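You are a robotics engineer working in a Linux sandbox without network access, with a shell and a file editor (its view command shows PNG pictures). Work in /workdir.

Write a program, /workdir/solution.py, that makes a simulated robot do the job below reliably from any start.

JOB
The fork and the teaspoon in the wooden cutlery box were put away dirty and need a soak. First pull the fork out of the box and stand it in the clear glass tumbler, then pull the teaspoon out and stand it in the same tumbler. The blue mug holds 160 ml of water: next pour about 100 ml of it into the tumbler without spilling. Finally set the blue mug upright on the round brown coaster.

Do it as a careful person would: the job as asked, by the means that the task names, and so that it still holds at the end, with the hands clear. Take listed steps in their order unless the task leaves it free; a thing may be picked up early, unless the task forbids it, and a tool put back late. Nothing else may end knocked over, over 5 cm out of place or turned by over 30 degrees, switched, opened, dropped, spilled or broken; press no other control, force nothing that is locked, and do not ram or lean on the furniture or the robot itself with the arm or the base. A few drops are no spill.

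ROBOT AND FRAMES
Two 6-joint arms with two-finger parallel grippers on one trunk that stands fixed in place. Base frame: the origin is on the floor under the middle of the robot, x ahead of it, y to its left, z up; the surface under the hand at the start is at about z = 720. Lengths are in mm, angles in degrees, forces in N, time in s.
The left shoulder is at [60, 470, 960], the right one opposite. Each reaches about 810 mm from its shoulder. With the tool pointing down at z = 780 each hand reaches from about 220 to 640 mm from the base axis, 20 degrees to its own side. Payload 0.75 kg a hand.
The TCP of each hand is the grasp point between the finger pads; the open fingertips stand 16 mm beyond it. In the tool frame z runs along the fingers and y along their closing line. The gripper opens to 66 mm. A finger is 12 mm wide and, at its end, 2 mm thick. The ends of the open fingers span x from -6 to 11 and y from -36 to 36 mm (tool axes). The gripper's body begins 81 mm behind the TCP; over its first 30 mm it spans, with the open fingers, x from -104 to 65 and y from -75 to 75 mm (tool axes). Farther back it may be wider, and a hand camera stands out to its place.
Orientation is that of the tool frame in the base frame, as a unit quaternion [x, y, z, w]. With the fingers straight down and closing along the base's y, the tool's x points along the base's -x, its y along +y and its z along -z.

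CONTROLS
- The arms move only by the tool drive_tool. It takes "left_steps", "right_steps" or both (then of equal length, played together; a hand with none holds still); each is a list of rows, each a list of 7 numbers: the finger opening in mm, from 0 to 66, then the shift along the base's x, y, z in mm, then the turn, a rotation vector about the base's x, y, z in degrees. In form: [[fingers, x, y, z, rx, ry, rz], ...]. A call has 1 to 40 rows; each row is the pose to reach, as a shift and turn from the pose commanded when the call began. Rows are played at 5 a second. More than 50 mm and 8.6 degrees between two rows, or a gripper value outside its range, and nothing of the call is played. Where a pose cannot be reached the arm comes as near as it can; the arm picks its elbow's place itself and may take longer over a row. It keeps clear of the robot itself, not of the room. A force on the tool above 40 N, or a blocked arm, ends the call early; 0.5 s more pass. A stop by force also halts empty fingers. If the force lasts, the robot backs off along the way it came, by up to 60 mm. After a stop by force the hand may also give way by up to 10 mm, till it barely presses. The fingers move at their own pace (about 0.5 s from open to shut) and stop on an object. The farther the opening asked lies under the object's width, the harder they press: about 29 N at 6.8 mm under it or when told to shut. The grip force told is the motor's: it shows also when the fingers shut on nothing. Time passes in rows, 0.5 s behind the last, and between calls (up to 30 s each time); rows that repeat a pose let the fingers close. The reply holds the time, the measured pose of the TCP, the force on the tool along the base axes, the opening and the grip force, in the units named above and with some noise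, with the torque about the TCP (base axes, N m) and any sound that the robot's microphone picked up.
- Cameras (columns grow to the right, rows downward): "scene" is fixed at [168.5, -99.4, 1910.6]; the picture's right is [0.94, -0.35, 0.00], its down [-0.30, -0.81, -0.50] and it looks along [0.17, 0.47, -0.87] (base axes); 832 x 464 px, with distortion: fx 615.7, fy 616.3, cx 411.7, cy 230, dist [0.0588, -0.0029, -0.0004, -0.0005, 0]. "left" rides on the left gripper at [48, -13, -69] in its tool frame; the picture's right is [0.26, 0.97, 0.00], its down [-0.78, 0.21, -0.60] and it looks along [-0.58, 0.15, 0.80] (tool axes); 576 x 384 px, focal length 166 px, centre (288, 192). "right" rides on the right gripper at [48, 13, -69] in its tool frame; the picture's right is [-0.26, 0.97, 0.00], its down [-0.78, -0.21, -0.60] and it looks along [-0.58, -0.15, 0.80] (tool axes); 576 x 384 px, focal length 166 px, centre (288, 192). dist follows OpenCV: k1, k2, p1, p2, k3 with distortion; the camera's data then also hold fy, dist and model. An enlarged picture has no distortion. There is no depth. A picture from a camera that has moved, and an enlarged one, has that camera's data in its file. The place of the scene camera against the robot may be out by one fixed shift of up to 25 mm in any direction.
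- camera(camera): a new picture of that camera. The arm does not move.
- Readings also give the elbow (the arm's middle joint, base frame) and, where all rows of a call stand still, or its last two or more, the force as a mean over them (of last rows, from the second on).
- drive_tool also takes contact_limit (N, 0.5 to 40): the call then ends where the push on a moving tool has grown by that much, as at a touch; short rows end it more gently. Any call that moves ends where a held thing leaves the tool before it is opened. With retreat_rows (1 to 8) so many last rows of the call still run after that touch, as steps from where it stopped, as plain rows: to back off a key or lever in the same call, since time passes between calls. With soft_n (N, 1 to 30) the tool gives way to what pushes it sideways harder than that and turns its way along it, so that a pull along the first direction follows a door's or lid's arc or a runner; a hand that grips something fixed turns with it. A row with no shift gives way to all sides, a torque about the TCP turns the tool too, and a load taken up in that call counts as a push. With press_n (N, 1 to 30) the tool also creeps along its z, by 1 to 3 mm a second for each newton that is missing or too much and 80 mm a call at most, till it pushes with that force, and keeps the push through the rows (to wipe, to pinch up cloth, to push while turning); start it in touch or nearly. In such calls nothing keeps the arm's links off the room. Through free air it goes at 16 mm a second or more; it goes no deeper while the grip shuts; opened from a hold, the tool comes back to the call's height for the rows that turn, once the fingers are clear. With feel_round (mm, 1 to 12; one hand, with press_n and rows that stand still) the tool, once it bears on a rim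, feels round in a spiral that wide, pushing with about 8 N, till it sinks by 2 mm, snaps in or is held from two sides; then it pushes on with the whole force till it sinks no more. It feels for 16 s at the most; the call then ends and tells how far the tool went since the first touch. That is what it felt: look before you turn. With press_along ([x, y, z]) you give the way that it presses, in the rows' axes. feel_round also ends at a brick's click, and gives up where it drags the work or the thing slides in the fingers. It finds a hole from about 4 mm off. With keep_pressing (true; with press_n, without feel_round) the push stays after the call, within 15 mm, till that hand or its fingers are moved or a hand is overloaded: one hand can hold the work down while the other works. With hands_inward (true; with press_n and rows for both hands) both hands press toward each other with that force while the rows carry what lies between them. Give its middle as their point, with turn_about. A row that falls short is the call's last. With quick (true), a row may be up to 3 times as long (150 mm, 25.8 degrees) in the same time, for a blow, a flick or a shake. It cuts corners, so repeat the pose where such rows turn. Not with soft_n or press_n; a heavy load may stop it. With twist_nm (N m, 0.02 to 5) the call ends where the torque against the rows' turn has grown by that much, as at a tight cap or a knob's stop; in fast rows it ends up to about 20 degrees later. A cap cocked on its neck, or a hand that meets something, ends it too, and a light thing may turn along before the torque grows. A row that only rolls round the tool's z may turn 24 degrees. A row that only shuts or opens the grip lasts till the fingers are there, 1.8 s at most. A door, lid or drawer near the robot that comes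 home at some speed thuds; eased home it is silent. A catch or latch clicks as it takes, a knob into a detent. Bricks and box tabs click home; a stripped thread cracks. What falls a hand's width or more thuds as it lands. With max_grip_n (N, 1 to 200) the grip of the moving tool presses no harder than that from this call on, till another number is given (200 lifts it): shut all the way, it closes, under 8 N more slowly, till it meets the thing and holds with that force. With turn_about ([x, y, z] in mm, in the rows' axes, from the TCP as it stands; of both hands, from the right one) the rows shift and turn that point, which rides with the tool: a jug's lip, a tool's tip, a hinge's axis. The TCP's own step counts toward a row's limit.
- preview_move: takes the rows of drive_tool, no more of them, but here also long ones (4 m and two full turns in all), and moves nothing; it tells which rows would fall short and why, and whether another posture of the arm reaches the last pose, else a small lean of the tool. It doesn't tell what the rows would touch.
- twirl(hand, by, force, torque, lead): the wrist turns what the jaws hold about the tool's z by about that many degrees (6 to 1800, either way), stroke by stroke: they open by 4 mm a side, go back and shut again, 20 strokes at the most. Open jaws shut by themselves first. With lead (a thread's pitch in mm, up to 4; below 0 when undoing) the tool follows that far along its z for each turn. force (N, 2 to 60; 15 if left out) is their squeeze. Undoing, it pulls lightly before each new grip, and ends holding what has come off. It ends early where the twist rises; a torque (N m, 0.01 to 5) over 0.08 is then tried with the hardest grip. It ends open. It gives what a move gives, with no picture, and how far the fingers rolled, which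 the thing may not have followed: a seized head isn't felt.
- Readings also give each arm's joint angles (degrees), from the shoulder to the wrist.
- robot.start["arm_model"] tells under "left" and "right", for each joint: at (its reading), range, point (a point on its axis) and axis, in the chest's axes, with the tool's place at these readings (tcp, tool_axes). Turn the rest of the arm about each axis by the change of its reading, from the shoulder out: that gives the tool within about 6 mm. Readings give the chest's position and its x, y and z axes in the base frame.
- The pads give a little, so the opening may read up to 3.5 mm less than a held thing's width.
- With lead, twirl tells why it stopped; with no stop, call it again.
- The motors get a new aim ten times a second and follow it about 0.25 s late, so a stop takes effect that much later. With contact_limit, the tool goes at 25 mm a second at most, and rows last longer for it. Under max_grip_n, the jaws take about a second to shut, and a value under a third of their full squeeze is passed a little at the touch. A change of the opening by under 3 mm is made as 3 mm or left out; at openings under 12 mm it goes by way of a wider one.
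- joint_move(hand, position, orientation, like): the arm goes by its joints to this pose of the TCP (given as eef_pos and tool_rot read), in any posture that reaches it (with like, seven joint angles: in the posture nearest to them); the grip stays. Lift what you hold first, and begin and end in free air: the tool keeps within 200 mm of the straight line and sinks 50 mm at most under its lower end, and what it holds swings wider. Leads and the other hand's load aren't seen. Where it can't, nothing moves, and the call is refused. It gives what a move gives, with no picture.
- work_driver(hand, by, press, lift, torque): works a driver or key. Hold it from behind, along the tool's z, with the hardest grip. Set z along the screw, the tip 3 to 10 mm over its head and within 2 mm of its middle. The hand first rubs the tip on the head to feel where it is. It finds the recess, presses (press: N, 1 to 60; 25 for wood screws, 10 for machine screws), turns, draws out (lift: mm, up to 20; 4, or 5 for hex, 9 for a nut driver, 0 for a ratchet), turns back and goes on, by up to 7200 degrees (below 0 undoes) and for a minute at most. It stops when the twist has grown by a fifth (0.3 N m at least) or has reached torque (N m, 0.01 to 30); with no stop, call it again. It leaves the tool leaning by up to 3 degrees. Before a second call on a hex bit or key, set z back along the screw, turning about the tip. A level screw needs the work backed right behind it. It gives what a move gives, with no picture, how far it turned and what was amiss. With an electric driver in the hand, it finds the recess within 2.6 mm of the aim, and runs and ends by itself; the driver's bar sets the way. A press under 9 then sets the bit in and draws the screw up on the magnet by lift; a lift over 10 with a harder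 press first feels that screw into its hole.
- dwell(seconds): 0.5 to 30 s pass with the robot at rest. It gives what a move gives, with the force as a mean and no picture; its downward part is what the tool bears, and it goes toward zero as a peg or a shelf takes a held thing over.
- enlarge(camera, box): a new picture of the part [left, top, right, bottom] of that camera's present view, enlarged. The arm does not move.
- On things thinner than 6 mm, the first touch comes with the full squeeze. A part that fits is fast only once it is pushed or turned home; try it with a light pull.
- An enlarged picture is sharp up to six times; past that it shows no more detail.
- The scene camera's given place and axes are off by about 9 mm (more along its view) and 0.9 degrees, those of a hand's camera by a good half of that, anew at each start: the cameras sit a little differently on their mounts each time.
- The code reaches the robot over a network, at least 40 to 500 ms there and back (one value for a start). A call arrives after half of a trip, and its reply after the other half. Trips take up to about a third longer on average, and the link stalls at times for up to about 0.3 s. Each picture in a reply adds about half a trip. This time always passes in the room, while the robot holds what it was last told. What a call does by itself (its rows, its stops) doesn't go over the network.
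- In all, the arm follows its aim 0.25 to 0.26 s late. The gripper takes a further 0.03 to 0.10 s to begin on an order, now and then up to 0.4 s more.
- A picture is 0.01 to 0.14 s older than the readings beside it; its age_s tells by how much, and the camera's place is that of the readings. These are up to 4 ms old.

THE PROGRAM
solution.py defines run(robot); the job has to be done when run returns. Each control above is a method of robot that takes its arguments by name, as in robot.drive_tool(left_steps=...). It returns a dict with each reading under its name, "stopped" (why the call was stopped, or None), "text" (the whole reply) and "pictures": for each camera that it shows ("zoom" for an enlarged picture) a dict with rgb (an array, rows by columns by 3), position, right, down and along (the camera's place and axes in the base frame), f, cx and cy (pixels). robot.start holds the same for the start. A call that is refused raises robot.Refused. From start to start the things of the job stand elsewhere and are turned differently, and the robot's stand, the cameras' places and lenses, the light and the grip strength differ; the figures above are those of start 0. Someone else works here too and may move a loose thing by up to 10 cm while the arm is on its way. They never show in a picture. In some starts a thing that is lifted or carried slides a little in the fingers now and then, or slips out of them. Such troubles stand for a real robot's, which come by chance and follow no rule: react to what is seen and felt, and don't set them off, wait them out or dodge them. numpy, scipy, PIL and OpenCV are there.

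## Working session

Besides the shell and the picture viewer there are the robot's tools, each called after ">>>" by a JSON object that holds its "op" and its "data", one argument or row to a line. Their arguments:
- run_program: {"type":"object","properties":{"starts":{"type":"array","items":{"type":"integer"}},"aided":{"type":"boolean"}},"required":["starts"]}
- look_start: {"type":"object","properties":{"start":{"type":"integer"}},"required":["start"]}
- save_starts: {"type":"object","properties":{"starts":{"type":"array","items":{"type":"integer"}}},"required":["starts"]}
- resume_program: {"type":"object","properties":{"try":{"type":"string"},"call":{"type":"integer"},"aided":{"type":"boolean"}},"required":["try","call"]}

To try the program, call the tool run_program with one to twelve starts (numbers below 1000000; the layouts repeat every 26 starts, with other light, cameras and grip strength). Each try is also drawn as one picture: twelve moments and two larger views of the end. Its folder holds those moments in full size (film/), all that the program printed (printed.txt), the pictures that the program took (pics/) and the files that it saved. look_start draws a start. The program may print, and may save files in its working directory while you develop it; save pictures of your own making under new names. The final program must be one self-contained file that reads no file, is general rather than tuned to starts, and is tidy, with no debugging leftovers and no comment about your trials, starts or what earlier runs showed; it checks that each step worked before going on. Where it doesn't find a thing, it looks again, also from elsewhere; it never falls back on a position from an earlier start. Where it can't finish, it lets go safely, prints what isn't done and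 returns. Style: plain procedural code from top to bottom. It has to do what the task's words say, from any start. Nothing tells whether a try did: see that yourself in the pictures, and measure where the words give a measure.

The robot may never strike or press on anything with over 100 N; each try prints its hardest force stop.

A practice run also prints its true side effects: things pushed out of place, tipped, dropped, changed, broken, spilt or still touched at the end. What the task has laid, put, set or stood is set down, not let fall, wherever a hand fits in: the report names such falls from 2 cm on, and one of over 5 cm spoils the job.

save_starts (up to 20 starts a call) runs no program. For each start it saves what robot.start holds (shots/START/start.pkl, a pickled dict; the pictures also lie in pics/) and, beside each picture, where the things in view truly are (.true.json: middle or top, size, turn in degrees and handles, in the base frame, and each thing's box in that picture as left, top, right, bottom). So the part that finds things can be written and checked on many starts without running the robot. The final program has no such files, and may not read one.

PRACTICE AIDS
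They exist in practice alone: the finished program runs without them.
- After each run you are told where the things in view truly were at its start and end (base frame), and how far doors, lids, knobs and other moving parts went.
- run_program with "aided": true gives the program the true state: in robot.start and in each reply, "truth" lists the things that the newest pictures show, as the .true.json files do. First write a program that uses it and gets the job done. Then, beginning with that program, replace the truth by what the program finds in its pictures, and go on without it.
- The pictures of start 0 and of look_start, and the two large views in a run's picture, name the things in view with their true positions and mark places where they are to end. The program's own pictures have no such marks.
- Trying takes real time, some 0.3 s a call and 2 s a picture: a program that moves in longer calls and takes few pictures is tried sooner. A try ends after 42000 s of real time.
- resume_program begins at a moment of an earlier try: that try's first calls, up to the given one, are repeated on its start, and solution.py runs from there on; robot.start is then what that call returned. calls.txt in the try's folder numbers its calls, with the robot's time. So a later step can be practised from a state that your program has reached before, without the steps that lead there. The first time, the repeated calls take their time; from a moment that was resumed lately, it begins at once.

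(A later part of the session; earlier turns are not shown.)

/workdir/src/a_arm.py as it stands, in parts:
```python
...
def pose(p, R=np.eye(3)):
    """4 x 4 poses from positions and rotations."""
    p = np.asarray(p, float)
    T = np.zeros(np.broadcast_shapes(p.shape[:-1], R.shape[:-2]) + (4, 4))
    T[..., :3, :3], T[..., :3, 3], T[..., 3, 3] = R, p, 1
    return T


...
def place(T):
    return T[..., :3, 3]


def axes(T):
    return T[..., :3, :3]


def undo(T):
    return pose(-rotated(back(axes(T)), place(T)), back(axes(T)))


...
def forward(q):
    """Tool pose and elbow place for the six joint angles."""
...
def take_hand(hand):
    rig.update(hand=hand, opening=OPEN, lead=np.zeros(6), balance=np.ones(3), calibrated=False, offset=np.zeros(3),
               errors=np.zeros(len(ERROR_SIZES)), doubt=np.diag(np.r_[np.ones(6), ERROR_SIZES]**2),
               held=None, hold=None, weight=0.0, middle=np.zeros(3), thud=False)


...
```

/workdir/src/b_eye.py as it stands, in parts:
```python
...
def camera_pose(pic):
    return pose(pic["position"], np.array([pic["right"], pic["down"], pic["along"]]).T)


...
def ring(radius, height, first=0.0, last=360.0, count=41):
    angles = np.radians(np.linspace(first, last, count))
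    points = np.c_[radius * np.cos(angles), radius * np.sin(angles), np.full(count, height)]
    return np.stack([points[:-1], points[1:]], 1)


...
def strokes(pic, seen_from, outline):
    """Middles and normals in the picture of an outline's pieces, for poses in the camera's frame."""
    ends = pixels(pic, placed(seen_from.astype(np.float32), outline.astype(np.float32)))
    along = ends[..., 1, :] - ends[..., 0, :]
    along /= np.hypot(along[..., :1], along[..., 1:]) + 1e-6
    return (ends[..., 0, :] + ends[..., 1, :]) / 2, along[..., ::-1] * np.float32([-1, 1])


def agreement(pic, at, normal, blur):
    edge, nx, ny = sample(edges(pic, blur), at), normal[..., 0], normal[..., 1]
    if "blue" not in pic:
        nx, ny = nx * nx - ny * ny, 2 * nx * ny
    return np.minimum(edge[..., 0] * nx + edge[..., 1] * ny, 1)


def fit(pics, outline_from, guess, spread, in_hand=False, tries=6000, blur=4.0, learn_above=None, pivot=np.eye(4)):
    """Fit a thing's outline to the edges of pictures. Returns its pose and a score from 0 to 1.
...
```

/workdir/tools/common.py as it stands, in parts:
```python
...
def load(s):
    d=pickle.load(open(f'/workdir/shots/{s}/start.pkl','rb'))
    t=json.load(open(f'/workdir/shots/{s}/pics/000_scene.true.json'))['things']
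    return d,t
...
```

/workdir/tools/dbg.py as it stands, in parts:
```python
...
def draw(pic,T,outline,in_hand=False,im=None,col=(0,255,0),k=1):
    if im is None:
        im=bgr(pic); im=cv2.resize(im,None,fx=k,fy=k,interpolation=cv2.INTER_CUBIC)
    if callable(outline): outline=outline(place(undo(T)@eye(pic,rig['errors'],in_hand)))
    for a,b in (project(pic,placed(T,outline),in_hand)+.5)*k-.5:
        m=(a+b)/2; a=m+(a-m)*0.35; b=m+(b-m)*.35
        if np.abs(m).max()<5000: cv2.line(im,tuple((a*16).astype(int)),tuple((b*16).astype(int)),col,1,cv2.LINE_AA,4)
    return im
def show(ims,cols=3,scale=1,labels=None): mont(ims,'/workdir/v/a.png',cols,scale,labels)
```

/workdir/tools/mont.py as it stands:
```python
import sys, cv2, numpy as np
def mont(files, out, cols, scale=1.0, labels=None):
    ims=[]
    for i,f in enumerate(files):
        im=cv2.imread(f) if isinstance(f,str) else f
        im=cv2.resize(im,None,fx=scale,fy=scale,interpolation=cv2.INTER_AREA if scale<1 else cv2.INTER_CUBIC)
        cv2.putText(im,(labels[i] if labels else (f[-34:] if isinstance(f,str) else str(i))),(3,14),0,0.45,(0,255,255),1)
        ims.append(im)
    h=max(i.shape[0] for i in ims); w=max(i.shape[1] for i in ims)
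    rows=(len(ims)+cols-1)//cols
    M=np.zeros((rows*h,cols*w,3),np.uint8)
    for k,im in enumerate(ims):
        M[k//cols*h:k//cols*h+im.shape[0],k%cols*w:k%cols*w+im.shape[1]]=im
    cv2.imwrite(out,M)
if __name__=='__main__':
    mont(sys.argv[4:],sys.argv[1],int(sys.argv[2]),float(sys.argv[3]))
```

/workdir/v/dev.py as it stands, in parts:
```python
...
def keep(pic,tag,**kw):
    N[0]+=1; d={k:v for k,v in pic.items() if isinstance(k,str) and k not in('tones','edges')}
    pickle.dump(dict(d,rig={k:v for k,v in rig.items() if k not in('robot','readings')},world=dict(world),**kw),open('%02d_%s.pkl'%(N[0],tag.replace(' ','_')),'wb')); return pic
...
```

>>> {"op": "run_program", "data": {
  "starts": [139,140,141,142,145,146,148,149,150,151,152,155]
}}

```text
start 139: the program ran to its end; ended at 381 s after 190 calls; force stops 0; side effects: none; picture: runs/052_start139/film.png
truly, at the start (base frame, mm): fork middle [569.0, -257.0, 804.0], turned 86.0 degrees; tumbler middle [241.0, -202.0, 766.0], turned 38.0 degrees; teaspoon middle [615.0, -274.0, 784.0], turned -95.0 degrees; mug middle [242.0, -25.0, 767.0], turned -87.0 degrees; coaster middle [405.0, -92.0, 723.0], turned 108.0 degrees; lid middle [443.0, 48.0, 873.0], turned -84.0 degrees; kettle lid middle [325.0, -455.0, 935.0], turned to -0.0 degrees (shut 0.0, open 82.0); coffee jar middle [443.0, 48.0, 801.0], turned -84.0 degrees; lid middle [482.0, 186.0, 930.0], turned -94.0 degrees; mug middle [301.0, 170.0, 767.0], turned -94.0 degrees; water bottle middle [482.0, 186.0, 826.0], turned -94.0 degrees; kettle middle [301.0, -466.0, 835.0], turned -154.0 degrees; sugar bowl lid middle [585.0, -1.0, 796.0], turned -74.0 degrees; lid middle [606.0, 158.0, 827.0], turned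 -89.0 degrees; sugar bowl middle [585.0, -1.0, 752.0], turned -74.0 degrees; tea tin middle [606.0, 158.0, 776.0], turned -89.0 degrees
truly, at the end (base frame, mm): fork middle [226.0, -228.0, 809.0], turned -113.0 degrees; tumbler middle [241.0, -202.0, 766.0], turned 38.0 degrees; teaspoon middle [236.0, -190.0, 787.0], turned -64.0 degrees; mug middle [410.0, -104.0, 773.0], turned -90.0 degrees; coaster middle [404.0, -92.0, 723.0], turned 109.0 degrees; kettle lid middle [325.0, -455.0, 935.0], turned to -0.0 degrees (shut 0.0, open 82.0); kettle middle [301.0, -466.0, 835.0], turned -154.0 degrees; lid middle [482.0, 186.0, 930.0], turned -94.0 degrees; kettle base middle [328.0, -453.0, 730.0], turned -94.0 degrees
truly, parts that move: kettle lid turns from 0 (shut) to 82 (open) degrees: -0 at the start, -0 to -0 on the way, -0 at the end; kettle switch turns from 0 (shut) to 14 (open) degrees: -0 at the start, -0 to -0 on the way, -0 at the end
The job is done: about 101 ml were poured.

start 140: the program ran to its end; ended at 407 s after 194 calls; force stops 0; side effects: none; picture: runs/052_start140/film.png
truly, at the start (base frame, mm): fork middle [607.0, -203.0, 804.0], turned 96.0 degrees; tumbler middle [317.0, -188.0, 766.0], turned 103.0 degrees; teaspoon middle [655.0, -211.0, 784.0], turned -85.0 degrees; mug middle [316.0, 29.0, 767.0], turned 105.0 degrees; coaster middle [493.0, -166.0, 723.0], turned -6.0 degrees; lid middle [431.0, 76.0, 873.0], turned -74.0 degrees; kettle lid middle [402.0, -451.0, 935.0], turned to -0.0 degrees (shut 0.0, open 82.0); lid middle [445.0, 219.0, 930.0], turned -84.0 degrees; coffee jar middle [431.0, 76.0, 801.0], turned -74.0 degrees; water bottle middle [445.0, 219.0, 826.0],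 turned -84.0 degrees; kettle middle [380.0, -466.0, 835.0], turned -144.0 degrees; mug middle [269.0, 172.0, 767.0], turned -84.0 degrees; sugar bowl lid middle [579.0, 52.0, 796.0], turned -64.0 degrees; lid middle [572.0, 212.0, 827.0], turned -79.0 degrees; sugar bowl middle [579.0, 52.0, 752.0], turned -64.0 degrees; kettle base middle [404.0, -448.0, 730.0], turned -84.0 degrees
truly, at the end (base frame, mm): fork middle [300.0, -212.0, 809.0], turned -114.0 degrees; tumbler middle [317.0, -188.0, 766.0], turned 103.0 degrees; teaspoon middle [317.0, -173.0, 788.0], turned -64.0 degrees; mug middle [506.0, -154.0, 773.0], turned 44.0 degrees; coaster middle [493.0, -166.0, 723.0], turned -6.0 degrees; kettle lid middle [402.0, -451.0, 935.0], turned to -0.0 degrees (shut 0.0, open 82.0); kettle middle [380.0, -466.0, 835.0], turned -144.0 degrees; lid middle [445.0, 219.0, 930.0], turned -84.0 degrees; kettle base middle [404.0, -448.0, 730.0], turned -84.0 degrees; water bottle middle [445.0, 219.0, 826.0], turned -84.0 degrees
truly, parts that move: kettle lid turns from 0 (shut) to 82 (open) degrees: -0 at the start, -0 to -0 on the way, -0 at the end; kettle switch turns from 0 (shut) to 14 (open) degrees: -0 at the start, -0 to -0 on the way, -0 at the end
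The job is done: about 105 ml were poured.

start 141: the program ran to its end; ended at 351 s after 187 calls; force stops 0; side effects: none; picture: runs/052_start141/film.png
truly, at the start (base frame, mm): fork middle [525.0, -279.0, 804.0], turned 84.0 degrees; tumbler middle [216.0, -238.0, 766.0], turned 104.0 degrees; teaspoon middle [570.0, -297.0, 784.0], turned -98.0 degrees; mug middle [252.0, -29.0, 767.0], turned -125.0 degrees; coaster middle [406.0, -230.0, 723.0], turned 82.0 degrees; kettle base middle [277.0, -446.0, 730.0], turned -96.0 degrees; mug middle [275.0, 159.0, 767.0], turned -96.0 degrees; kettle switch middle [527.0, -550.0, 784.0], turned to -0.0 degrees (shut 0.0, open 14.0); kettle middle [495.0, -651.0, 806.0], turned 64.0 degrees; kettle lid middle [478.0, -728.0, 874.0], turned to -0.0 degrees (shut 0.0, open 82.0); water bottle middle [457.0, 167.0, 826.0], turned -96.0 degrees; cutlery box middle [545.0, -305.0, 767.0], turned -96.0 degrees
truly, at the end (base frame, mm): fork middle [208.0, -268.0, 809.0], turned -94.0 degrees; tumbler middle [216.0, -238.0, 766.0], turned 104.0 degrees; teaspoon middle [216.0, -225.0, 787.0], turned -83.0 degrees; mug middle [423.0, -228.0, 773.0], turned 13.0 degrees; coaster middle [406.0, -230.0, 723.0], turned 82.0 degrees; kettle base middle [277.0, -446.0, 730.0], turned -96.0 degrees; kettle lid middle [478.0, -728.0, 874.0], turned to -0.0 degrees (shut 0.0, open 82.0); kettle switch middle [527.0, -550.0, 784.0], turned to -0.0 degrees (shut 0.0, open 14.0); kettle middle [495.0, -651.0, 806.0], turned 64.0 degrees
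truly, parts that move: kettle switch turns from 0 (shut) to 14 (open) degrees: -0 at the start, -0 to -0 on the way, -0 at the end; kettle lid turns from 0 (shut) to 82 (open) degrees: -0 at the start, -0 to -0 on the way, -0 at the end
The job is done: about 105 ml were poured.

start 142: the program ran to its end; ended at 407 s after 189 calls; force stops 0; side effects: none; picture: runs/052_start142/film.png
truly, at the start (base frame, mm): fork middle [586.0, -267.0, 804.0], turned 89.0 degrees; tumbler middle [328.0, -230.0, 766.0], turned 102.0 degrees; teaspoon middle [633.0, -282.0, 784.0], turned -93.0 degrees; mug middle [268.0, -56.0, 767.0], turned -98.0 degrees; coaster middle [430.0, -89.0, 723.0], turned -106.0 degrees; kettle lid middle [352.0, -411.0, 935.0], turned to -0.0 degrees (shut 0.0, open 82.0); lid middle [448.0, 33.0, 873.0], turned -81.0 degrees; lid middle [481.0, 172.0, 930.0], turned -91.0 degrees; coffee jar middle [448.0, 33.0, 801.0], turned -81.0 degrees; kettle middle [329.0, -424.0, 835.0], turned -151.0 degrees; water bottle middle [481.0, 172.0, 826.0], turned -91.0 degrees; mug middle [301.0, 148.0, 767.0], turned -91.0 degrees; sugar bowl lid middle [592.0, -11.0, 796.0], turned -71.0 degrees; lid middle [606.0, 149.0, 827.0], turned -86.0 degrees; kettle base middle [355.0, -409.0, 730.0], turned -91.0 degrees; sugar bowl middle [592.0, -11.0, 752.0], turned -71.0 degrees
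truly, at the end (base frame, mm): fork middle [319.0, -259.0, 809.0], turned -98.0 degrees; tumbler middle [328.0, -229.0, 766.0], turned 102.0 degrees; teaspoon middle [322.0, -217.0, 788.0], turned -45.0 degrees; mug middle [447.0, -81.0, 773.0], turned 26.0 degrees; coaster middle [430.0, -89.0, 723.0], turned -106.0 degrees; kettle lid middle [352.0, -411.0, 935.0], turned to -0.0 degrees (shut 0.0, open 82.0); kettle middle [329.0, -424.0, 835.0], turned -151.0 degrees; lid middle [481.0, 172.0, 930.0], turned -91.0 degrees; kettle base middle [355.0, -409.0, 730.0], turned -91.0 degrees
truly, parts that move: kettle lid turns from 0 (shut) to 82 (open) degrees: -0 at the start, -0 to -0 on the way, -0 at the end; kettle switch turns from 0 (shut) to 14 (open) degrees: -0 at the start, -0 to -0 on the way, -0 at the end
The job is done: about 104 ml were poured.

start 145: the program ran to its end; ended at 368 s after 194 calls; force stops 0; side effects: none; picture: runs/052_start145/film.png
truly, at the start (base frame, mm): fork middle [592.0, -247.0, 804.0], turned 96.0 degrees; tumbler middle [265.0, -221.0, 766.0], turned -77.0 degrees; teaspoon middle [640.0, -255.0, 784.0], turned -86.0 degrees; mug middle [250.0, -77.0, 767.0], turned -96.0 degrees; coaster middle [403.0, -97.0, 723.0], turned 112.0 degrees; lid middle [417.0, 33.0, 873.0], turned -74.0 degrees; kettle lid middle [379.0, -431.0, 935.0], turned to -0.0 degrees (shut 0.0, open 82.0); lid middle [433.0, 176.0, 930.0], turned -84.0 degrees; coffee jar middle [417.0, 33.0, 801.0], turned -74.0 degrees; mug middle [257.0, 130.0, 767.0], turned -84.0 degrees; water bottle middle [433.0, 176.0, 826.0], turned -84.0 degrees; kettle middle [357.0, -446.0, 835.0], turned -144.0 degrees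; sugar bowl lid middle [565.0, 8.0, 796.0], turned -64.0 degrees; lid middle [559.0, 168.0, 827.0], turned -79.0 degrees; sugar bowl middle [565.0, 8.0, 752.0], turned -64.0 degrees; kettle base middle [381.0, -429.0, 730.0], turned -84.0 degrees
truly, at the end (base frame, mm): fork middle [255.0, -249.0, 809.0], turned -115.0 degrees; tumbler middle [265.0, -221.0, 766.0], turned -77.0 degrees; teaspoon middle [264.0, -206.0, 788.0], turned -112.0 degrees; mug middle [401.0, -114.0, 773.0], turned -104.0 degrees; coaster middle [403.0, -97.0, 723.0], turned 112.0 degrees; kettle lid middle [379.0, -431.0, 935.0], turned to -0.0 degrees (shut 0.0, open 82.0); kettle middle [357.0, -446.0, 835.0], turned -144.0 degrees; lid middle [433.0, 176.0, 930.0], turned -84.0 degrees; kettle base middle [381.0, -429.0, 730.0], turned -84.0 degrees
truly, parts that move: kettle lid turns from 0 (shut) to 82 (open) degrees: -0 at the start, -0 to -0 on the way, -0 at the end; kettle switch turns from 0 (shut) to 14 (open) degrees: -0 at the start, -0 to -0 on the way, -0 at the end
The job is done: about 101 ml were poured.

start 146: the program ran to its end; ended at 355 s after 187 calls; force stops 0; side effects: none; picture: runs/052_start146/film.png
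truly, at the start (base frame, mm): fork middle [582.0, -214.0, 804.0], turned 92.0 degrees; tumbler middle [270.0, -119.0, 766.0], turned 79.0 degrees; teaspoon middle [630.0, -226.0, 784.0], turned -90.0 degrees; mug middle [278.0, 25.0, 767.0], turned 21.0 degrees; coaster middle [428.0, -67.0, 723.0], turned 100.0 degrees; lid middle [428.0, 78.0, 873.0], turned -78.0 degrees; lid middle [455.0, 219.0, 930.0], turned -88.0 degrees; kettle lid middle [358.0, -427.0, 935.0], turned to -0.0 degrees (shut 0.0, open 82.0); coffee jar middle [428.0, 78.0, 801.0], turned -78.0 degrees; mug middle [275.0, 186.0, 767.0], turned -88.0 degrees; water bottle middle [455.0, 219.0, 826.0], turned -88.0 degrees; sugar bowl lid middle [575.0, 42.0, 796.0], turned -68.0 degrees; kettle middle [335.0, -441.0, 835.0], turned -148.0 degrees; lid middle [580.0, 203.0, 827.0], turned -83.0 degrees; sugar bowl middle [575.0, 42.0, 752.0], turned -68.0 degrees; tea tin middle [580.0, 203.0, 776.0], turned -83.0 degrees
truly, at the end (base frame, mm): fork middle [242.0, -130.0, 809.0], turned -167.0 degrees; tumbler middle [270.0, -119.0, 766.0], turned 79.0 degrees; teaspoon middle [286.0, -114.0, 788.0], turned 161.0 degrees; mug middle [444.0, -79.0, 773.0], turned -43.0 degrees; coaster middle [428.0, -67.0, 723.0], turned 100.0 degrees; kettle lid middle [358.0, -427.0, 935.0], turned to -0.0 degrees (shut 0.0, open 82.0); kettle middle [335.0, -441.0, 835.0], turned -148.0 degrees; lid middle [455.0, 219.0, 930.0], turned -88.0 degrees; kettle base middle [360.0, -425.0, 730.0], turned -88.0 degrees; water bottle middle [455.0, 219.0, 826.0], turned -88.0 degrees
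truly, parts that move: kettle lid turns from 0 (shut) to 82 (open) degrees: -0 at the start, -0 to -0 on the way, -0 at the end; kettle switch turns from 0 (shut) to 14 (open) degrees: -0 at the start, -0 to -0 on the way, -0 at the end
The job is done: about 105 ml were poured.

start 148: the program ran to its end; ended at 330 s after 188 calls; force stops 0; side effects: none; picture: runs/052_start148/film.png
truly, at the start (base frame, mm): fork middle [569.0, -249.0, 804.0], turned 87.0 degrees; tumbler middle [223.0, -219.0, 766.0], turned 33.0 degrees; teaspoon middle [615.0, -265.0, 784.0], turned -94.0 degrees; mug middle [309.0, -33.0, 767.0], turned -20.0 degrees; coaster middle [440.0, -241.0, 723.0], turned -130.0 degrees; kettle lid middle [329.0, -429.0, 935.0], turned to -0.0 degrees (shut 0.0, open 82.0); lid middle [438.0, 54.0, 873.0], turned -83.0 degrees; coffee jar middle [438.0, 54.0, 801.0], turned -83.0 degrees; lid middle [475.0, 192.0, 930.0], turned -93.0 degrees; kettle middle [305.0, -441.0, 835.0], turned -153.0 degrees; mug middle [294.0, 174.0, 767.0], turned -93.0 degrees; water bottle middle [475.0, 192.0, 826.0], turned -93.0 degrees; sugar bowl lid middle [581.0, 7.0, 796.0], turned -73.0 degrees; kettle switch middle [237.0, -475.0, 757.0], turned to -0.0 degrees (shut 0.0, open 14.0); kettle base middle [332.0, -427.0, 730.0], turned -93.0 degrees; sugar bowl middle [581.0, 7.0, 752.0], turned -73.0 degrees
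truly, at the end (base frame, mm): fork middle [207.0, -245.0, 809.0], turned -133.0 degrees; tumbler middle [223.0, -219.0, 766.0], turned 33.0 degrees; teaspoon middle [230.0, -208.0, 788.0], turned -134.0 degrees; mug middle [457.0, -232.0, 773.0], turned 33.0 degrees; coaster middle [440.0, -241.0, 723.0], turned -130.0 degrees; kettle lid middle [329.0, -429.0, 935.0], turned to -0.0 degrees (shut 0.0, open 82.0); kettle middle [305.0, -441.0, 835.0], turned -153.0 degrees; kettle switch middle [237.0, -475.0, 757.0], turned to -0.0 degrees (shut 0.0, open 14.0); lid middle [475.0, 192.0, 930.0], turned -93.0 degrees; kettle base middle [332.0, -427.0, 730.0], turned -93.0 degrees
truly, parts that move: kettle lid turns from 0 (shut) to 82 (open) degrees: -0 at the start, -0 to -0 on the way, -0 at the end; kettle switch turns from 0 (shut) to 14 (open) degrees: -0 at the start, -0 to -0 on the way, -0 at the end
The job is done: about 101 ml were poured.

start 149: the program ran to its end; ended at 375 s after 188 calls; force stops 0; side effects: none; picture: runs/052_start149/film.png
truly, at the start (base frame, mm): fork middle [562.0, -269.0, 804.0], turned 85.0 degrees; tumbler middle [272.0, -227.0, 766.0], turned -75.0 degrees; teaspoon middle [608.0, -286.0, 784.0], turned -96.0 degrees; mug middle [248.0, -57.0, 767.0], turned -15.0 degrees; coaster middle [440.0, -171.0, 723.0], turned -38.0 degrees; kettle lid middle [317.0, -430.0, 935.0], turned to -0.0 degrees (shut 0.0, open 82.0); lid middle [443.0, 39.0, 873.0], turned -85.0 degrees; coffee jar middle [443.0, 39.0, 801.0], turned -85.0 degrees; kettle middle [293.0, -441.0, 835.0], turned -155.0 degrees; lid middle [485.0, 176.0, 930.0], turned -95.0 degrees; mug middle [303.0, 163.0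, 767.0], turned -95.0 degrees; water bottle middle [485.0, 176.0, 826.0], turned -95.0 degrees; kettle base middle [320.0, -428.0, 730.0], turned -95.0 degrees; sugar bowl lid middle [584.0, -13.0, 796.0], turned -75.0 degrees; lid middle [607.0, 145.0, 827.0], turned -90.0 degrees; sugar bowl middle [584.0, -13.0, 752.0], turned -75.0 degrees
truly, at the end (base frame, mm): fork middle [251.0, -249.0, 809.0], turned -131.0 degrees; tumbler middle [272.0, -227.0, 766.0], turned -75.0 degrees; teaspoon middle [276.0, -213.0, 788.0], turned -77.0 degrees; mug middle [457.0, -168.0, 773.0], turned 6.0 degrees; coaster middle [440.0, -171.0, 723.0], turned -38.0 degrees; kettle lid middle [317.0, -430.0, 935.0], turned to -0.0 degrees (shut 0.0, open 82.0); kettle middle [293.0, -441.0, 835.0], turned -155.0 degrees; lid middle [485.0, 176.0, 930.0], turned -95.0 degrees; kettle base middle [320.0, -428.0, 730.0], turned -95.0 degrees
truly, parts that move: kettle lid turns from 0 (shut) to 82 (open) degrees: -0 at the start, -0 to -0 on the way, -0 at the end; kettle switch turns from 0 (shut) to 14 (open) degrees: -0 at the start, -0 to -0 on the way, -0 at the end
The job is done: about 101 ml were poured.

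start 150: the program ran to its end; ended at 368 s after 193 calls; force stops 0; side effects: none; picture: runs/052_start150/film.png
truly, at the start (base frame, mm): fork middle [589.0, -177.0, 804.0], turned 88.0 degrees; tumbler middle [414.0, -244.0, 766.0], turned 5.0 degrees; teaspoon middle [636.0, -192.0, 784.0], turned -94.0 degrees; mug middle [277.0, -26.0, 767.0], turned -74.0 degrees; coaster middle [447.0, -37.0, 723.0], turned -140.0 degrees; kettle lid middle [349.0, -439.0, 935.0], turned to -0.0 degrees (shut 0.0, open 82.0); lid middle [454.0, 124.0, 873.0], turned -82.0 degrees; kettle middle [326.0, -450.0, 835.0], turned -152.0 degrees; coffee jar middle [454.0, 124.0, 801.0], turned -82.0 degrees; lid middle [489.0, 263.0, 930.0], turned -92.0 degrees; kettle base middle [352.0, -436.0, 730.0], turned -92.0 degrees; kettle switch middle [258.0, -486.0, 757.0], turned to -0.0 degrees (shut 0.0, open 14.0); sugar bowl lid middle [598.0, 79.0, 796.0], turned -72.0 degrees; mug middle [308.0, 242.0, 767.0], turned -92.0 degrees; water bottle middle [489.0, 263.0, 826.0], turned -92.0 degrees; sugar bowl middle [598.0, 79.0, 752.0], turned -72.0 degrees
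truly, at the end (base frame, mm): fork middle [385.0, -247.0, 808.0], turned -174.0 degrees; tumbler middle [414.0, -244.0, 766.0], turned 5.0 degrees; teaspoon middle [423.0, -229.0, 789.0], turned -155.0 degrees; mug middle [441.0, -50.0, 773.0], turned -112.0 degrees; coaster middle [447.0, -36.0, 723.0], turned -139.0 degrees; kettle lid middle [349.0, -439.0, 935.0], turned to -0.0 degrees (shut 0.0, open 82.0); kettle middle [326.0, -450.0, 835.0], turned -152.0 degrees; lid middle [489.0, 263.0, 930.0], turned -92.0 degrees; kettle switch middle [258.0, -486.0, 757.0], turned to -0.0 degrees (shut 0.0, open 14.0); kettle base middle [352.0, -436.0, 730.0], turned -92.0 degrees; mug middle [308.0, 242.0, 767.0], turned -92.0 degrees; water bottle middle [489.0, 263.0, 826.0], turned -92.0 degrees
truly, parts that move: kettle lid turns from 0 (shut) to 82 (open) degrees: -0 at the start, -0 to -0 on the way, -0 at the end; kettle switch turns from 0 (shut) to 14 (open) degrees: -0 at the start, -0 to -0 on the way, -0 at the end
The job is done: about 104 ml were poured.

start 151: the program ran to its end; ended at 352 s after 188 calls; force stops 0; side effects: none; picture: runs/052_start151/film.png
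truly, at the start (base frame, mm): fork middle [588.0, -177.0, 804.0], turned 96.0 degrees; tumbler middle [239.0, -173.0, 766.0], turned -172.0 degrees; teaspoon middle [636.0, -186.0, 784.0], turned -85.0 degrees; mug middle [257.0, 60.0, 767.0], turned 112.0 degrees; coaster middle [455.0, -148.0, 723.0], turned 46.0 degrees; lid middle [412.0, 103.0, 873.0], turned -74.0 degrees; kettle lid middle [377.0, -379.0, 935.0], turned to -0.0 degrees (shut 0.0, open 82.0); coffee jar middle [412.0, 103.0, 801.0], turned -74.0 degrees; water bottle middle [427.0, 246.0, 826.0], turned -84.0 degrees; sugar bowl lid middle [560.0, 79.0, 796.0], turned -64.0 degrees; mug middle [251.0, 199.0, 767.0], turned -84.0 degrees; lid middle [553.0, 239.0, 827.0], turned -79.0 degrees; sugar bowl middle [560.0, 79.0, 752.0], turned -64.0 degrees; kettle middle [355.0, -394.0, 835.0], turned -144.0 degrees; tea tin middle [553.0, 239.0, 776.0], turned -79.0 degrees; kettle base middle [380.0, -377.0, 730.0], turned -84.0 degrees
truly, at the end (base frame, mm): fork middle [216.0, -192.0, 809.0], turned -132.0 degrees; tumbler middle [240.0, -173.0, 766.0], turned -172.0 degrees; teaspoon middle [240.0, -160.0, 788.0], turned -77.0 degrees; mug middle [472.0, -138.0, 773.0], turned 32.0 degrees; coaster middle [455.0, -148.0, 723.0], turned 46.0 degrees; kettle lid middle [377.0, -379.0, 935.0], turned to -0.0 degrees (shut 0.0, open 82.0); lid middle [427.0, 246.0, 930.0], turned -84.0 degrees; kettle middle [355.0, -394.0, 835.0], turned -144.0 degrees; water bottle middle [427.0, 246.0, 826.0], turned -84.0 degrees; kettle base middle [380.0, -377.0, 730.0], turned -84.0 degrees
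truly, parts that move: kettle lid turns from 0 (shut) to 82 (open) degrees: -0 at the start, -0 to -0 on the way, -0 at the end; kettle switch turns from 0 (shut) to 14 (open) degrees: -0 at the start, -0 to -0 on the way, -0 at the end
The job is done: about 96 ml were poured.

start 152: the program ran to its end; ended at 361 s after 190 calls; force stops 0; side effects: none; picture: runs/052_start152/film.png
truly, at the start (base frame, mm): fork middle [608.0, -230.0, 804.0], turned 90.0 degrees; tumbler middle [323.0, -204.0, 766.0], turned 55.0 degrees; teaspoon middle [655.0, -243.0, 784.0], turned -91.0 degrees; mug middle [281.0, 18.0, 767.0], turned -78.0 degrees; coaster middle [489.0, -240.0, 723.0], turned 152.0 degrees; kettle lid middle [378.0, -416.0, 935.0], turned to -0.0 degrees (shut 0.0, open 82.0); lid middle [462.0, 66.0, 873.0], turned -80.0 degrees; kettle middle [355.0, -429.0, 835.0], turned -150.0 degrees; coffee jar middle [462.0, 66.0, 801.0], turned -80.0 degrees; lid middle [491.0, 206.0, 930.0], turned -90.0 degrees; mug middle [311.0, 178.0, 767.0], turned -90.0 degrees; kettle switch middle [289.0, -467.0, 757.0], turned to -0.0 degrees (shut 0.0, open 14.0); kettle base middle [380.0, -414.0, 730.0], turned -90.0 degrees; water bottle middle [491.0, 206.0, 826.0], turned -90.0 degrees; sugar bowl lid middle [607.0, 27.0, 796.0], turned -70.0 degrees; cutlery box middle [631.0, -253.0, 767.0], turned -90.0 degrees
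truly, at the end (base frame, mm): fork middle [316.0, -175.0, 809.0], turned 100.0 degrees; tumbler middle [323.0, -204.0, 766.0], turned 55.0 degrees; teaspoon middle [332.0, -185.0, 790.0], turned -72.0 degrees; mug middle [499.0, -253.0, 773.0], turned -52.0 degrees; coaster middle [489.0, -239.0, 723.0], turned 152.0 degrees; kettle lid middle [378.0, -416.0, 935.0], turned to -0.0 degrees (shut 0.0, open 82.0); kettle middle [355.0, -429.0, 835.0], turned -150.0 degrees; kettle switch middle [289.0, -467.0, 757.0], turned to -0.0 degrees (shut 0.0, open 14.0); lid middle [491.0, 206.0, 930.0], turned -90.0 degrees; kettle base middle [380.0, -414.0, 730.0], turned -90.0 degrees
truly, parts that move: kettle lid turns from 0 (shut) to 82 (open) degrees: -0 at the start, -0 to -0 on the way, -0 at the end; kettle switch turns from 0 (shut) to 14 (open) degrees: -0 at the start, -0 to -0 on the way, -0 at the end
The job is done: about 99 ml were poured.

start 155: the program ran to its end; ended at 363 s after 187 calls; force stops 0; side effects: none; picture: runs/052_start155/film.png
truly, at the start (base frame, mm): fork middle [571.0, -155.0, 804.0], turned 93.0 degrees; tumbler middle [432.0, -152.0, 766.0], turned 2.0 degrees; teaspoon middle [619.0, -166.0, 784.0], turned -89.0 degrees; mug middle [314.0, -74.0, 767.0], turned 105.0 degrees; coaster middle [430.0, -45.0, 723.0], turned -87.0 degrees; lid middle [411.0, 134.0, 873.0], turned -77.0 degrees; kettle lid middle [352.0, -396.0, 935.0], turned to -0.0 degrees (shut 0.0, open 82.0); lid middle [435.0, 275.0, 930.0], turned -87.0 degrees; coffee jar middle [411.0, 134.0, 801.0], turned -77.0 degrees; mug middle [256.0, 239.0, 767.0], turned -87.0 degrees; water bottle middle [435.0, 275.0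, 826.0], turned -87.0 degrees; kettle middle [329.0, -409.0, 835.0], turned -147.0 degrees; sugar bowl lid middle [558.0, 101.0, 796.0], turned -67.0 degrees; lid middle [560.0, 262.0, 827.0], turned -82.0 degrees; sugar bowl middle [558.0, 101.0, 752.0], turned -67.0 degrees
truly, at the end (base frame, mm): fork middle [426.0, -184.0, 809.0], turned -114.0 degrees; tumbler middle [432.0, -154.0, 766.0], turned 0.0 degrees; teaspoon middle [448.0, -150.0, 787.0], turned 169.0 degrees; mug middle [446.0, -33.0, 773.0], turned 50.0 degrees; coaster middle [430.0, -46.0, 723.0], turned -86.0 degrees; kettle lid middle [352.0, -396.0, 935.0], turned to -0.0 degrees (shut 0.0, open 82.0); lid middle [435.0, 275.0, 930.0], turned -87.0 degrees; kettle middle [329.0, -409.0, 835.0], turned -147.0 degrees; water bottle middle [435.0, 275.0, 826.0], turned -87.0 degrees; kettle base middle [355.0, -393.0, 730.0], turned -87.0 degrees; mug middle [256.0, 239.0, 767.0], turned -87.0 degrees; lid middle [411.0, 134.0, 873.0], turned -77.0 degrees
truly, parts that move: kettle lid turns from 0 (shut) to 82 (open) degrees: -0 at the start, -0 to -0 on the way, -0 at the end; kettle switch turns from 0 (shut) to 14 (open) degrees: -0 at the start, -0 to -0 on the way, -0 at the end
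The job is done: about 97 ml were poured.
```

```bash
cd /workdir && cp solution.py tools/final_052.py && rm -rf src_052 && cp -r src src_052; ls runs/052_start151/pics | tail -8; ls runs/052_start151/film; cat tools/look2.py; cat tools/dbg.py
```

```text
215_zoom.json
215_zoom.png
217_zoom.json
217_zoom.png
221_zoom.json
221_zoom.png
223_zoom.json
223_zoom.png
00_0s.png
01_18s.png
02_42s.png
03_64s.png
04_82s.png
05_106s.png
06_131s.png
07_166s.png
08_199s.png
09_242s.png
10_308s.png
11_352s.png
"look2.py cols scale dir:n,n-m dir:n ... : like look.py over several runs"
import sys; sys.path.insert(0,'/workdir/tools')
from dbg import *
def one(d,n):
    f=glob.glob('/workdir/runs/%s/%02d_*.pkl'%(d,n))[0]; p=L(f); k=p.get('kind'); im=bgr(p)
    if k=='measure': im=draw(p,p['T'],OUTLINES[p['name']])
    elif k in('piece','held') and p['name'] in PROFILES: im=draw(p,p['T'],cutlery_outline(p['name']),k=='held')
    elif k=='held': im=draw(p,p['T'],mug_outline,True)
    if im.shape[1]>600: im=cv2.resize(im,(576,int(576*im.shape[0]/im.shape[1])),interpolation=cv2.INTER_AREA)
    return im,d.split('start')[1]+':'+f.split('/')[-1][:-4]+(' %.2f'%p['score'] if 'score' in p else '')
if __name__=='__main__':
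    out=[one(a.split(':')[0].replace('_','_start'),k) for a in sys.argv[3:] for r in a.split(':')[1].split(',') for k in range(int(r.split('-')[0]),int(r.split('-')[-1])+1)]
    show([o[0] for o in out],int(sys.argv[1]),float(sys.argv[2]),[o[1] for o in out])
import sys,pickle,glob
sys.path.insert(0,'/workdir/tools')
from prog import *
import prog
from mont import mont
from rec import tape,Play
from lay import layout
np.set_printoptions(precision=1,suppress=True,linewidth=200)
def L(f):
    pic=pickle.load(open(f,'rb'))
    if 'balance' not in pic:
        fs=sorted(glob.glob(f.rsplit('/',1)[0]+'/*_survey.pkl')); c=np.roll(pickle.load(open(fs[-1],'rb'))['rgb'],110,1)[-25:,:220].mean((0,1))/[1,1.04,1.08] if fs else np.ones(3); pic['balance']=c.mean()/c
    if 'rig' in pic: rig.update(pic['rig'])
    if 'world' in pic: world.clear(); world.update(pic['world'])
    if len(rig.get('doubt',[]))==13: d=np.eye(19); d[6:,6:]=rig['doubt']; rig['doubt']=d
    return pic
def bgr(pic,gamma=0.7): return (255*(pic['rgb'][:,:,::-1]/255.)**gamma).astype(np.uint8).copy()
def draw(pic,T,outline,in_hand=False,im=None,col=(0,255,0),k=1):
    if im is None:
        im=bgr(pic); im=cv2.resize(im,None,fx=k,fy=k,interpolation=cv2.INTER_CUBIC)
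    if callable(outline): outline=outline(place(undo(T)@eye(pic,rig['errors'],in_hand)))
    for a,b in (project(pic,placed(T,outline),in_hand)+.5)*k-.5:
        m=(a+b)/2; a=m+(a-m)*0.35; b=m+(b-m)*.35
        if np.abs(m).max()<5000: cv2.line(im,tuple((a*16).astype(int)),tuple((b*16).astype(int)),col,1,cv2.LINE_AA,4)
    return im
def show(ims,cols=3,scale=1,labels=None): mont(ims,'/workdir/v/a.png',cols,scale,labels)
```

View /workdir/runs/052_start151/film.png

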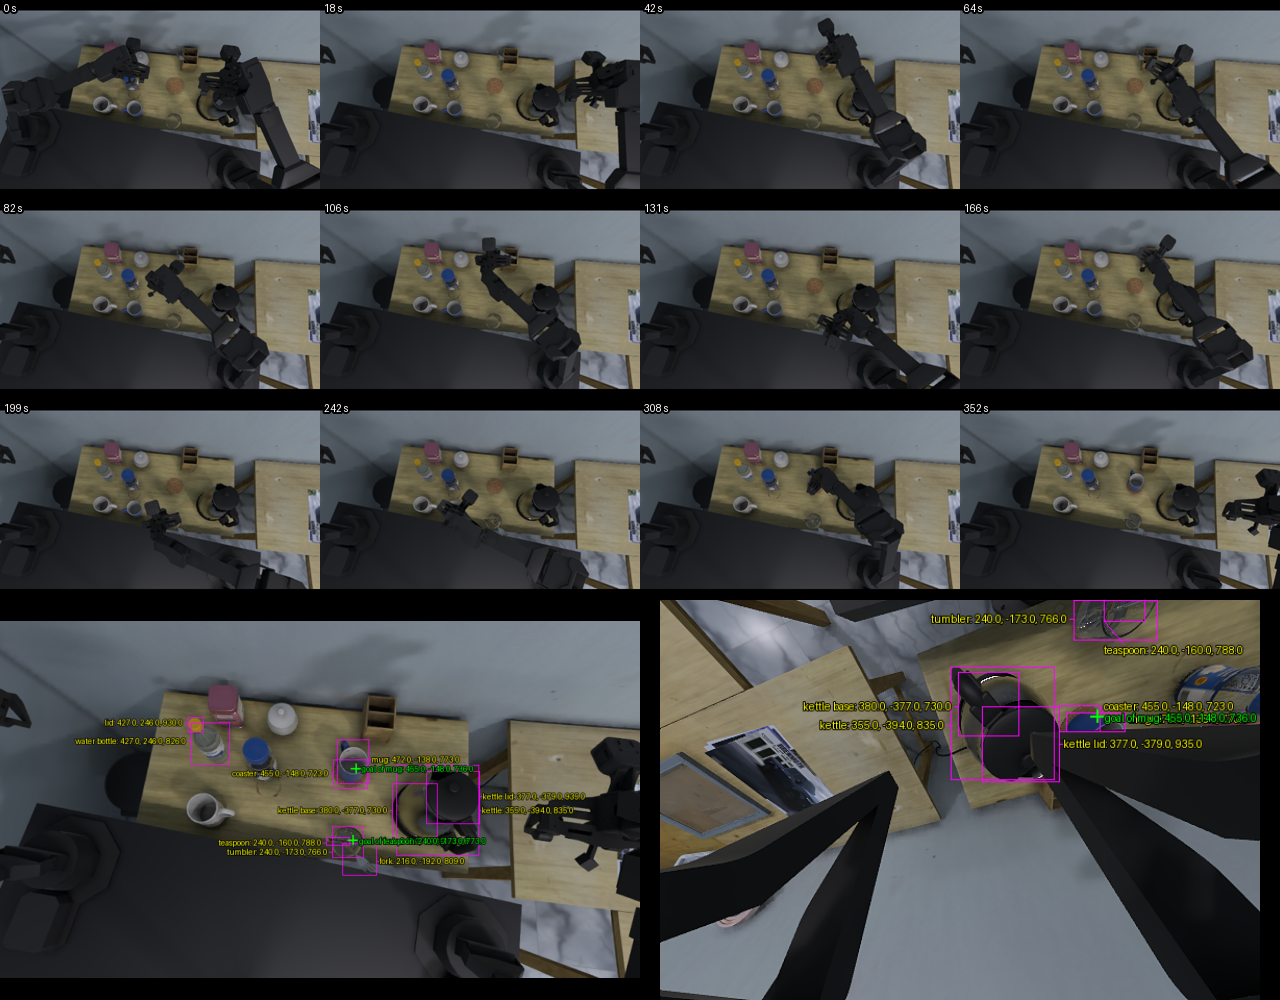

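```bash
cd /workdir && cat runs/052_start151/pics/221_zoom.json; cat > v/t61.py <<'E'
"t61.py RUN: water level in the tumbler from the last pictures of a (final) run"
import sys,json; sys.path.insert(0,'/workdir/tools')
from dbg import *
take_hand('right')
bore=lambda z:33.5+(z-11)*4/80
def ml(z): h=np.linspace(11,z,50); return np.trapezoid(np.pi*bore(h)**2,h)/1000
ims,labs=[],[]
for d in sorted(glob.glob('/workdir/runs/%s_start*'%sys.argv[1])):
    fs=sorted(glob.glob(d+'/pics/*_zoom.json')); res=[]; zs=np.arange(24,56,.25); tot=0; keep=[]
    for f in (fs[-2],fs[-4]):
        j=json.load(open(f)); j['rgb']=cv2.imread(f[:-4]+'png')[:,:,::-1]
        q=np.array([0,0,90,0,60,0.]); p=dict(j,joints=q,balance=np.ones(3),lens=undo(forward(q)[0])@camera_pose(j))
        C=camera_pose(j); ray=axes(C)@[(288-j['cx'])/j['f'],(192-j['cy'])/j['f'],1]
        g=pose(place(C)+ray*(770-C[2,3])/ray[2]-50*Z)
        T,s=fit([p],tumbler_outline,g,[7,7,10,3,3,.01],tries=30000,pivot=pose(70*Z))
        sc=np.array([np.maximum(agreement(p,*strokes(p,undo(C)@T,ring(bore(z),z,count=121)),1.0),0).mean() for z in zs])
        res.append('fit %.2f z %.1f (%.2f) %.0f ml'%(s,zs[sc.argmax()],sc.max(),ml(zs[sc.argmax()]))); keep.append((sc.max(),p,T,zs[sc.argmax()]))
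    _,p,T,z=max(keep,key=lambda k:k[0])
    ims.append(draw(p,T,ring(bore(z),z,count=25))[20:364,110:466]); labs.append(d.split('start')[1]+' %.0f ml'%ml(z))
    print(d.split('start')[1],res,open(d+'/printed.txt').read().strip()[-28:])
show(ims,4,1.15,labs)
E
python3 v/t61.py 052
```

```text
{"position": [183.9, -167.6, 1059.4], "right": [-0.1465, 0.9573, 0.2493], "down": [0.8221, -0.0224, 0.569], "along": [0.5502, 0.2883, -0.7837], "f": 539.5, "cx": 501.2, "cy": 458.8, "age_s": 0.112}139 ['fit 0.54 z 39.5 (0.38) 105 ml', 'fit 0.48 z 42.8 (0.44) 117 ml'] e: about 101 ml were poured.
140 ['fit 0.67 z 41.2 (0.81) 112 ml', 'fit 0.67 z 39.8 (0.77) 106 ml'] e: about 105 ml were poured.
141 ['fit 0.57 z 43.8 (0.62) 121 ml', 'fit 0.59 z 41.2 (0.67) 112 ml'] e: about 105 ml were poured.
142 ['fit 0.53 z 36.0 (0.44) 91 ml', 'fit 0.60 z 43.5 (0.61) 120 ml'] e: about 104 ml were poured.
145 ['fit 0.61 z 41.8 (0.71) 113 ml', 'fit 0.68 z 35.8 (0.58) 91 ml'] e: about 101 ml were poured.
146 ['fit 0.58 z 37.5 (0.56) 97 ml', 'fit 0.60 z 41.2 (0.65) 112 ml'] e: about 105 ml were poured.
148 ['fit 0.63 z 37.0 (0.51) 95 ml', 'fit 0.51 z 48.0 (0.45) 138 ml'] e: about 101 ml were poured.
149 ['fit 0.61 z 45.0 (0.46) 126 ml', 'fit 0.67 z 40.8 (0.67) 110 ml'] e: about 101 ml were poured.
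150 ['fit 0.60 z 38.0 (0.54) 99 ml', 'fit 0.66 z 37.0 (0.60) 95 ml'] e: about 104 ml were poured.
151 ['fit 0.65 z 37.0 (0.46) 95 ml', 'fit 0.53 z 40.8 (0.64) 110 ml'] ne: about 96 ml were poured.
152 ['fit 0.57 z 39.2 (0.48) 104 ml', 'fit 0.61 z 36.8 (0.48) 94 ml'] ne: about 99 ml were poured.
155 ['fit 0.66 z 37.5 (0.53) 97 ml', 'fit 0.58 z 31.2 (0.47) 74 ml'] ne: about 97 ml were poured.
```

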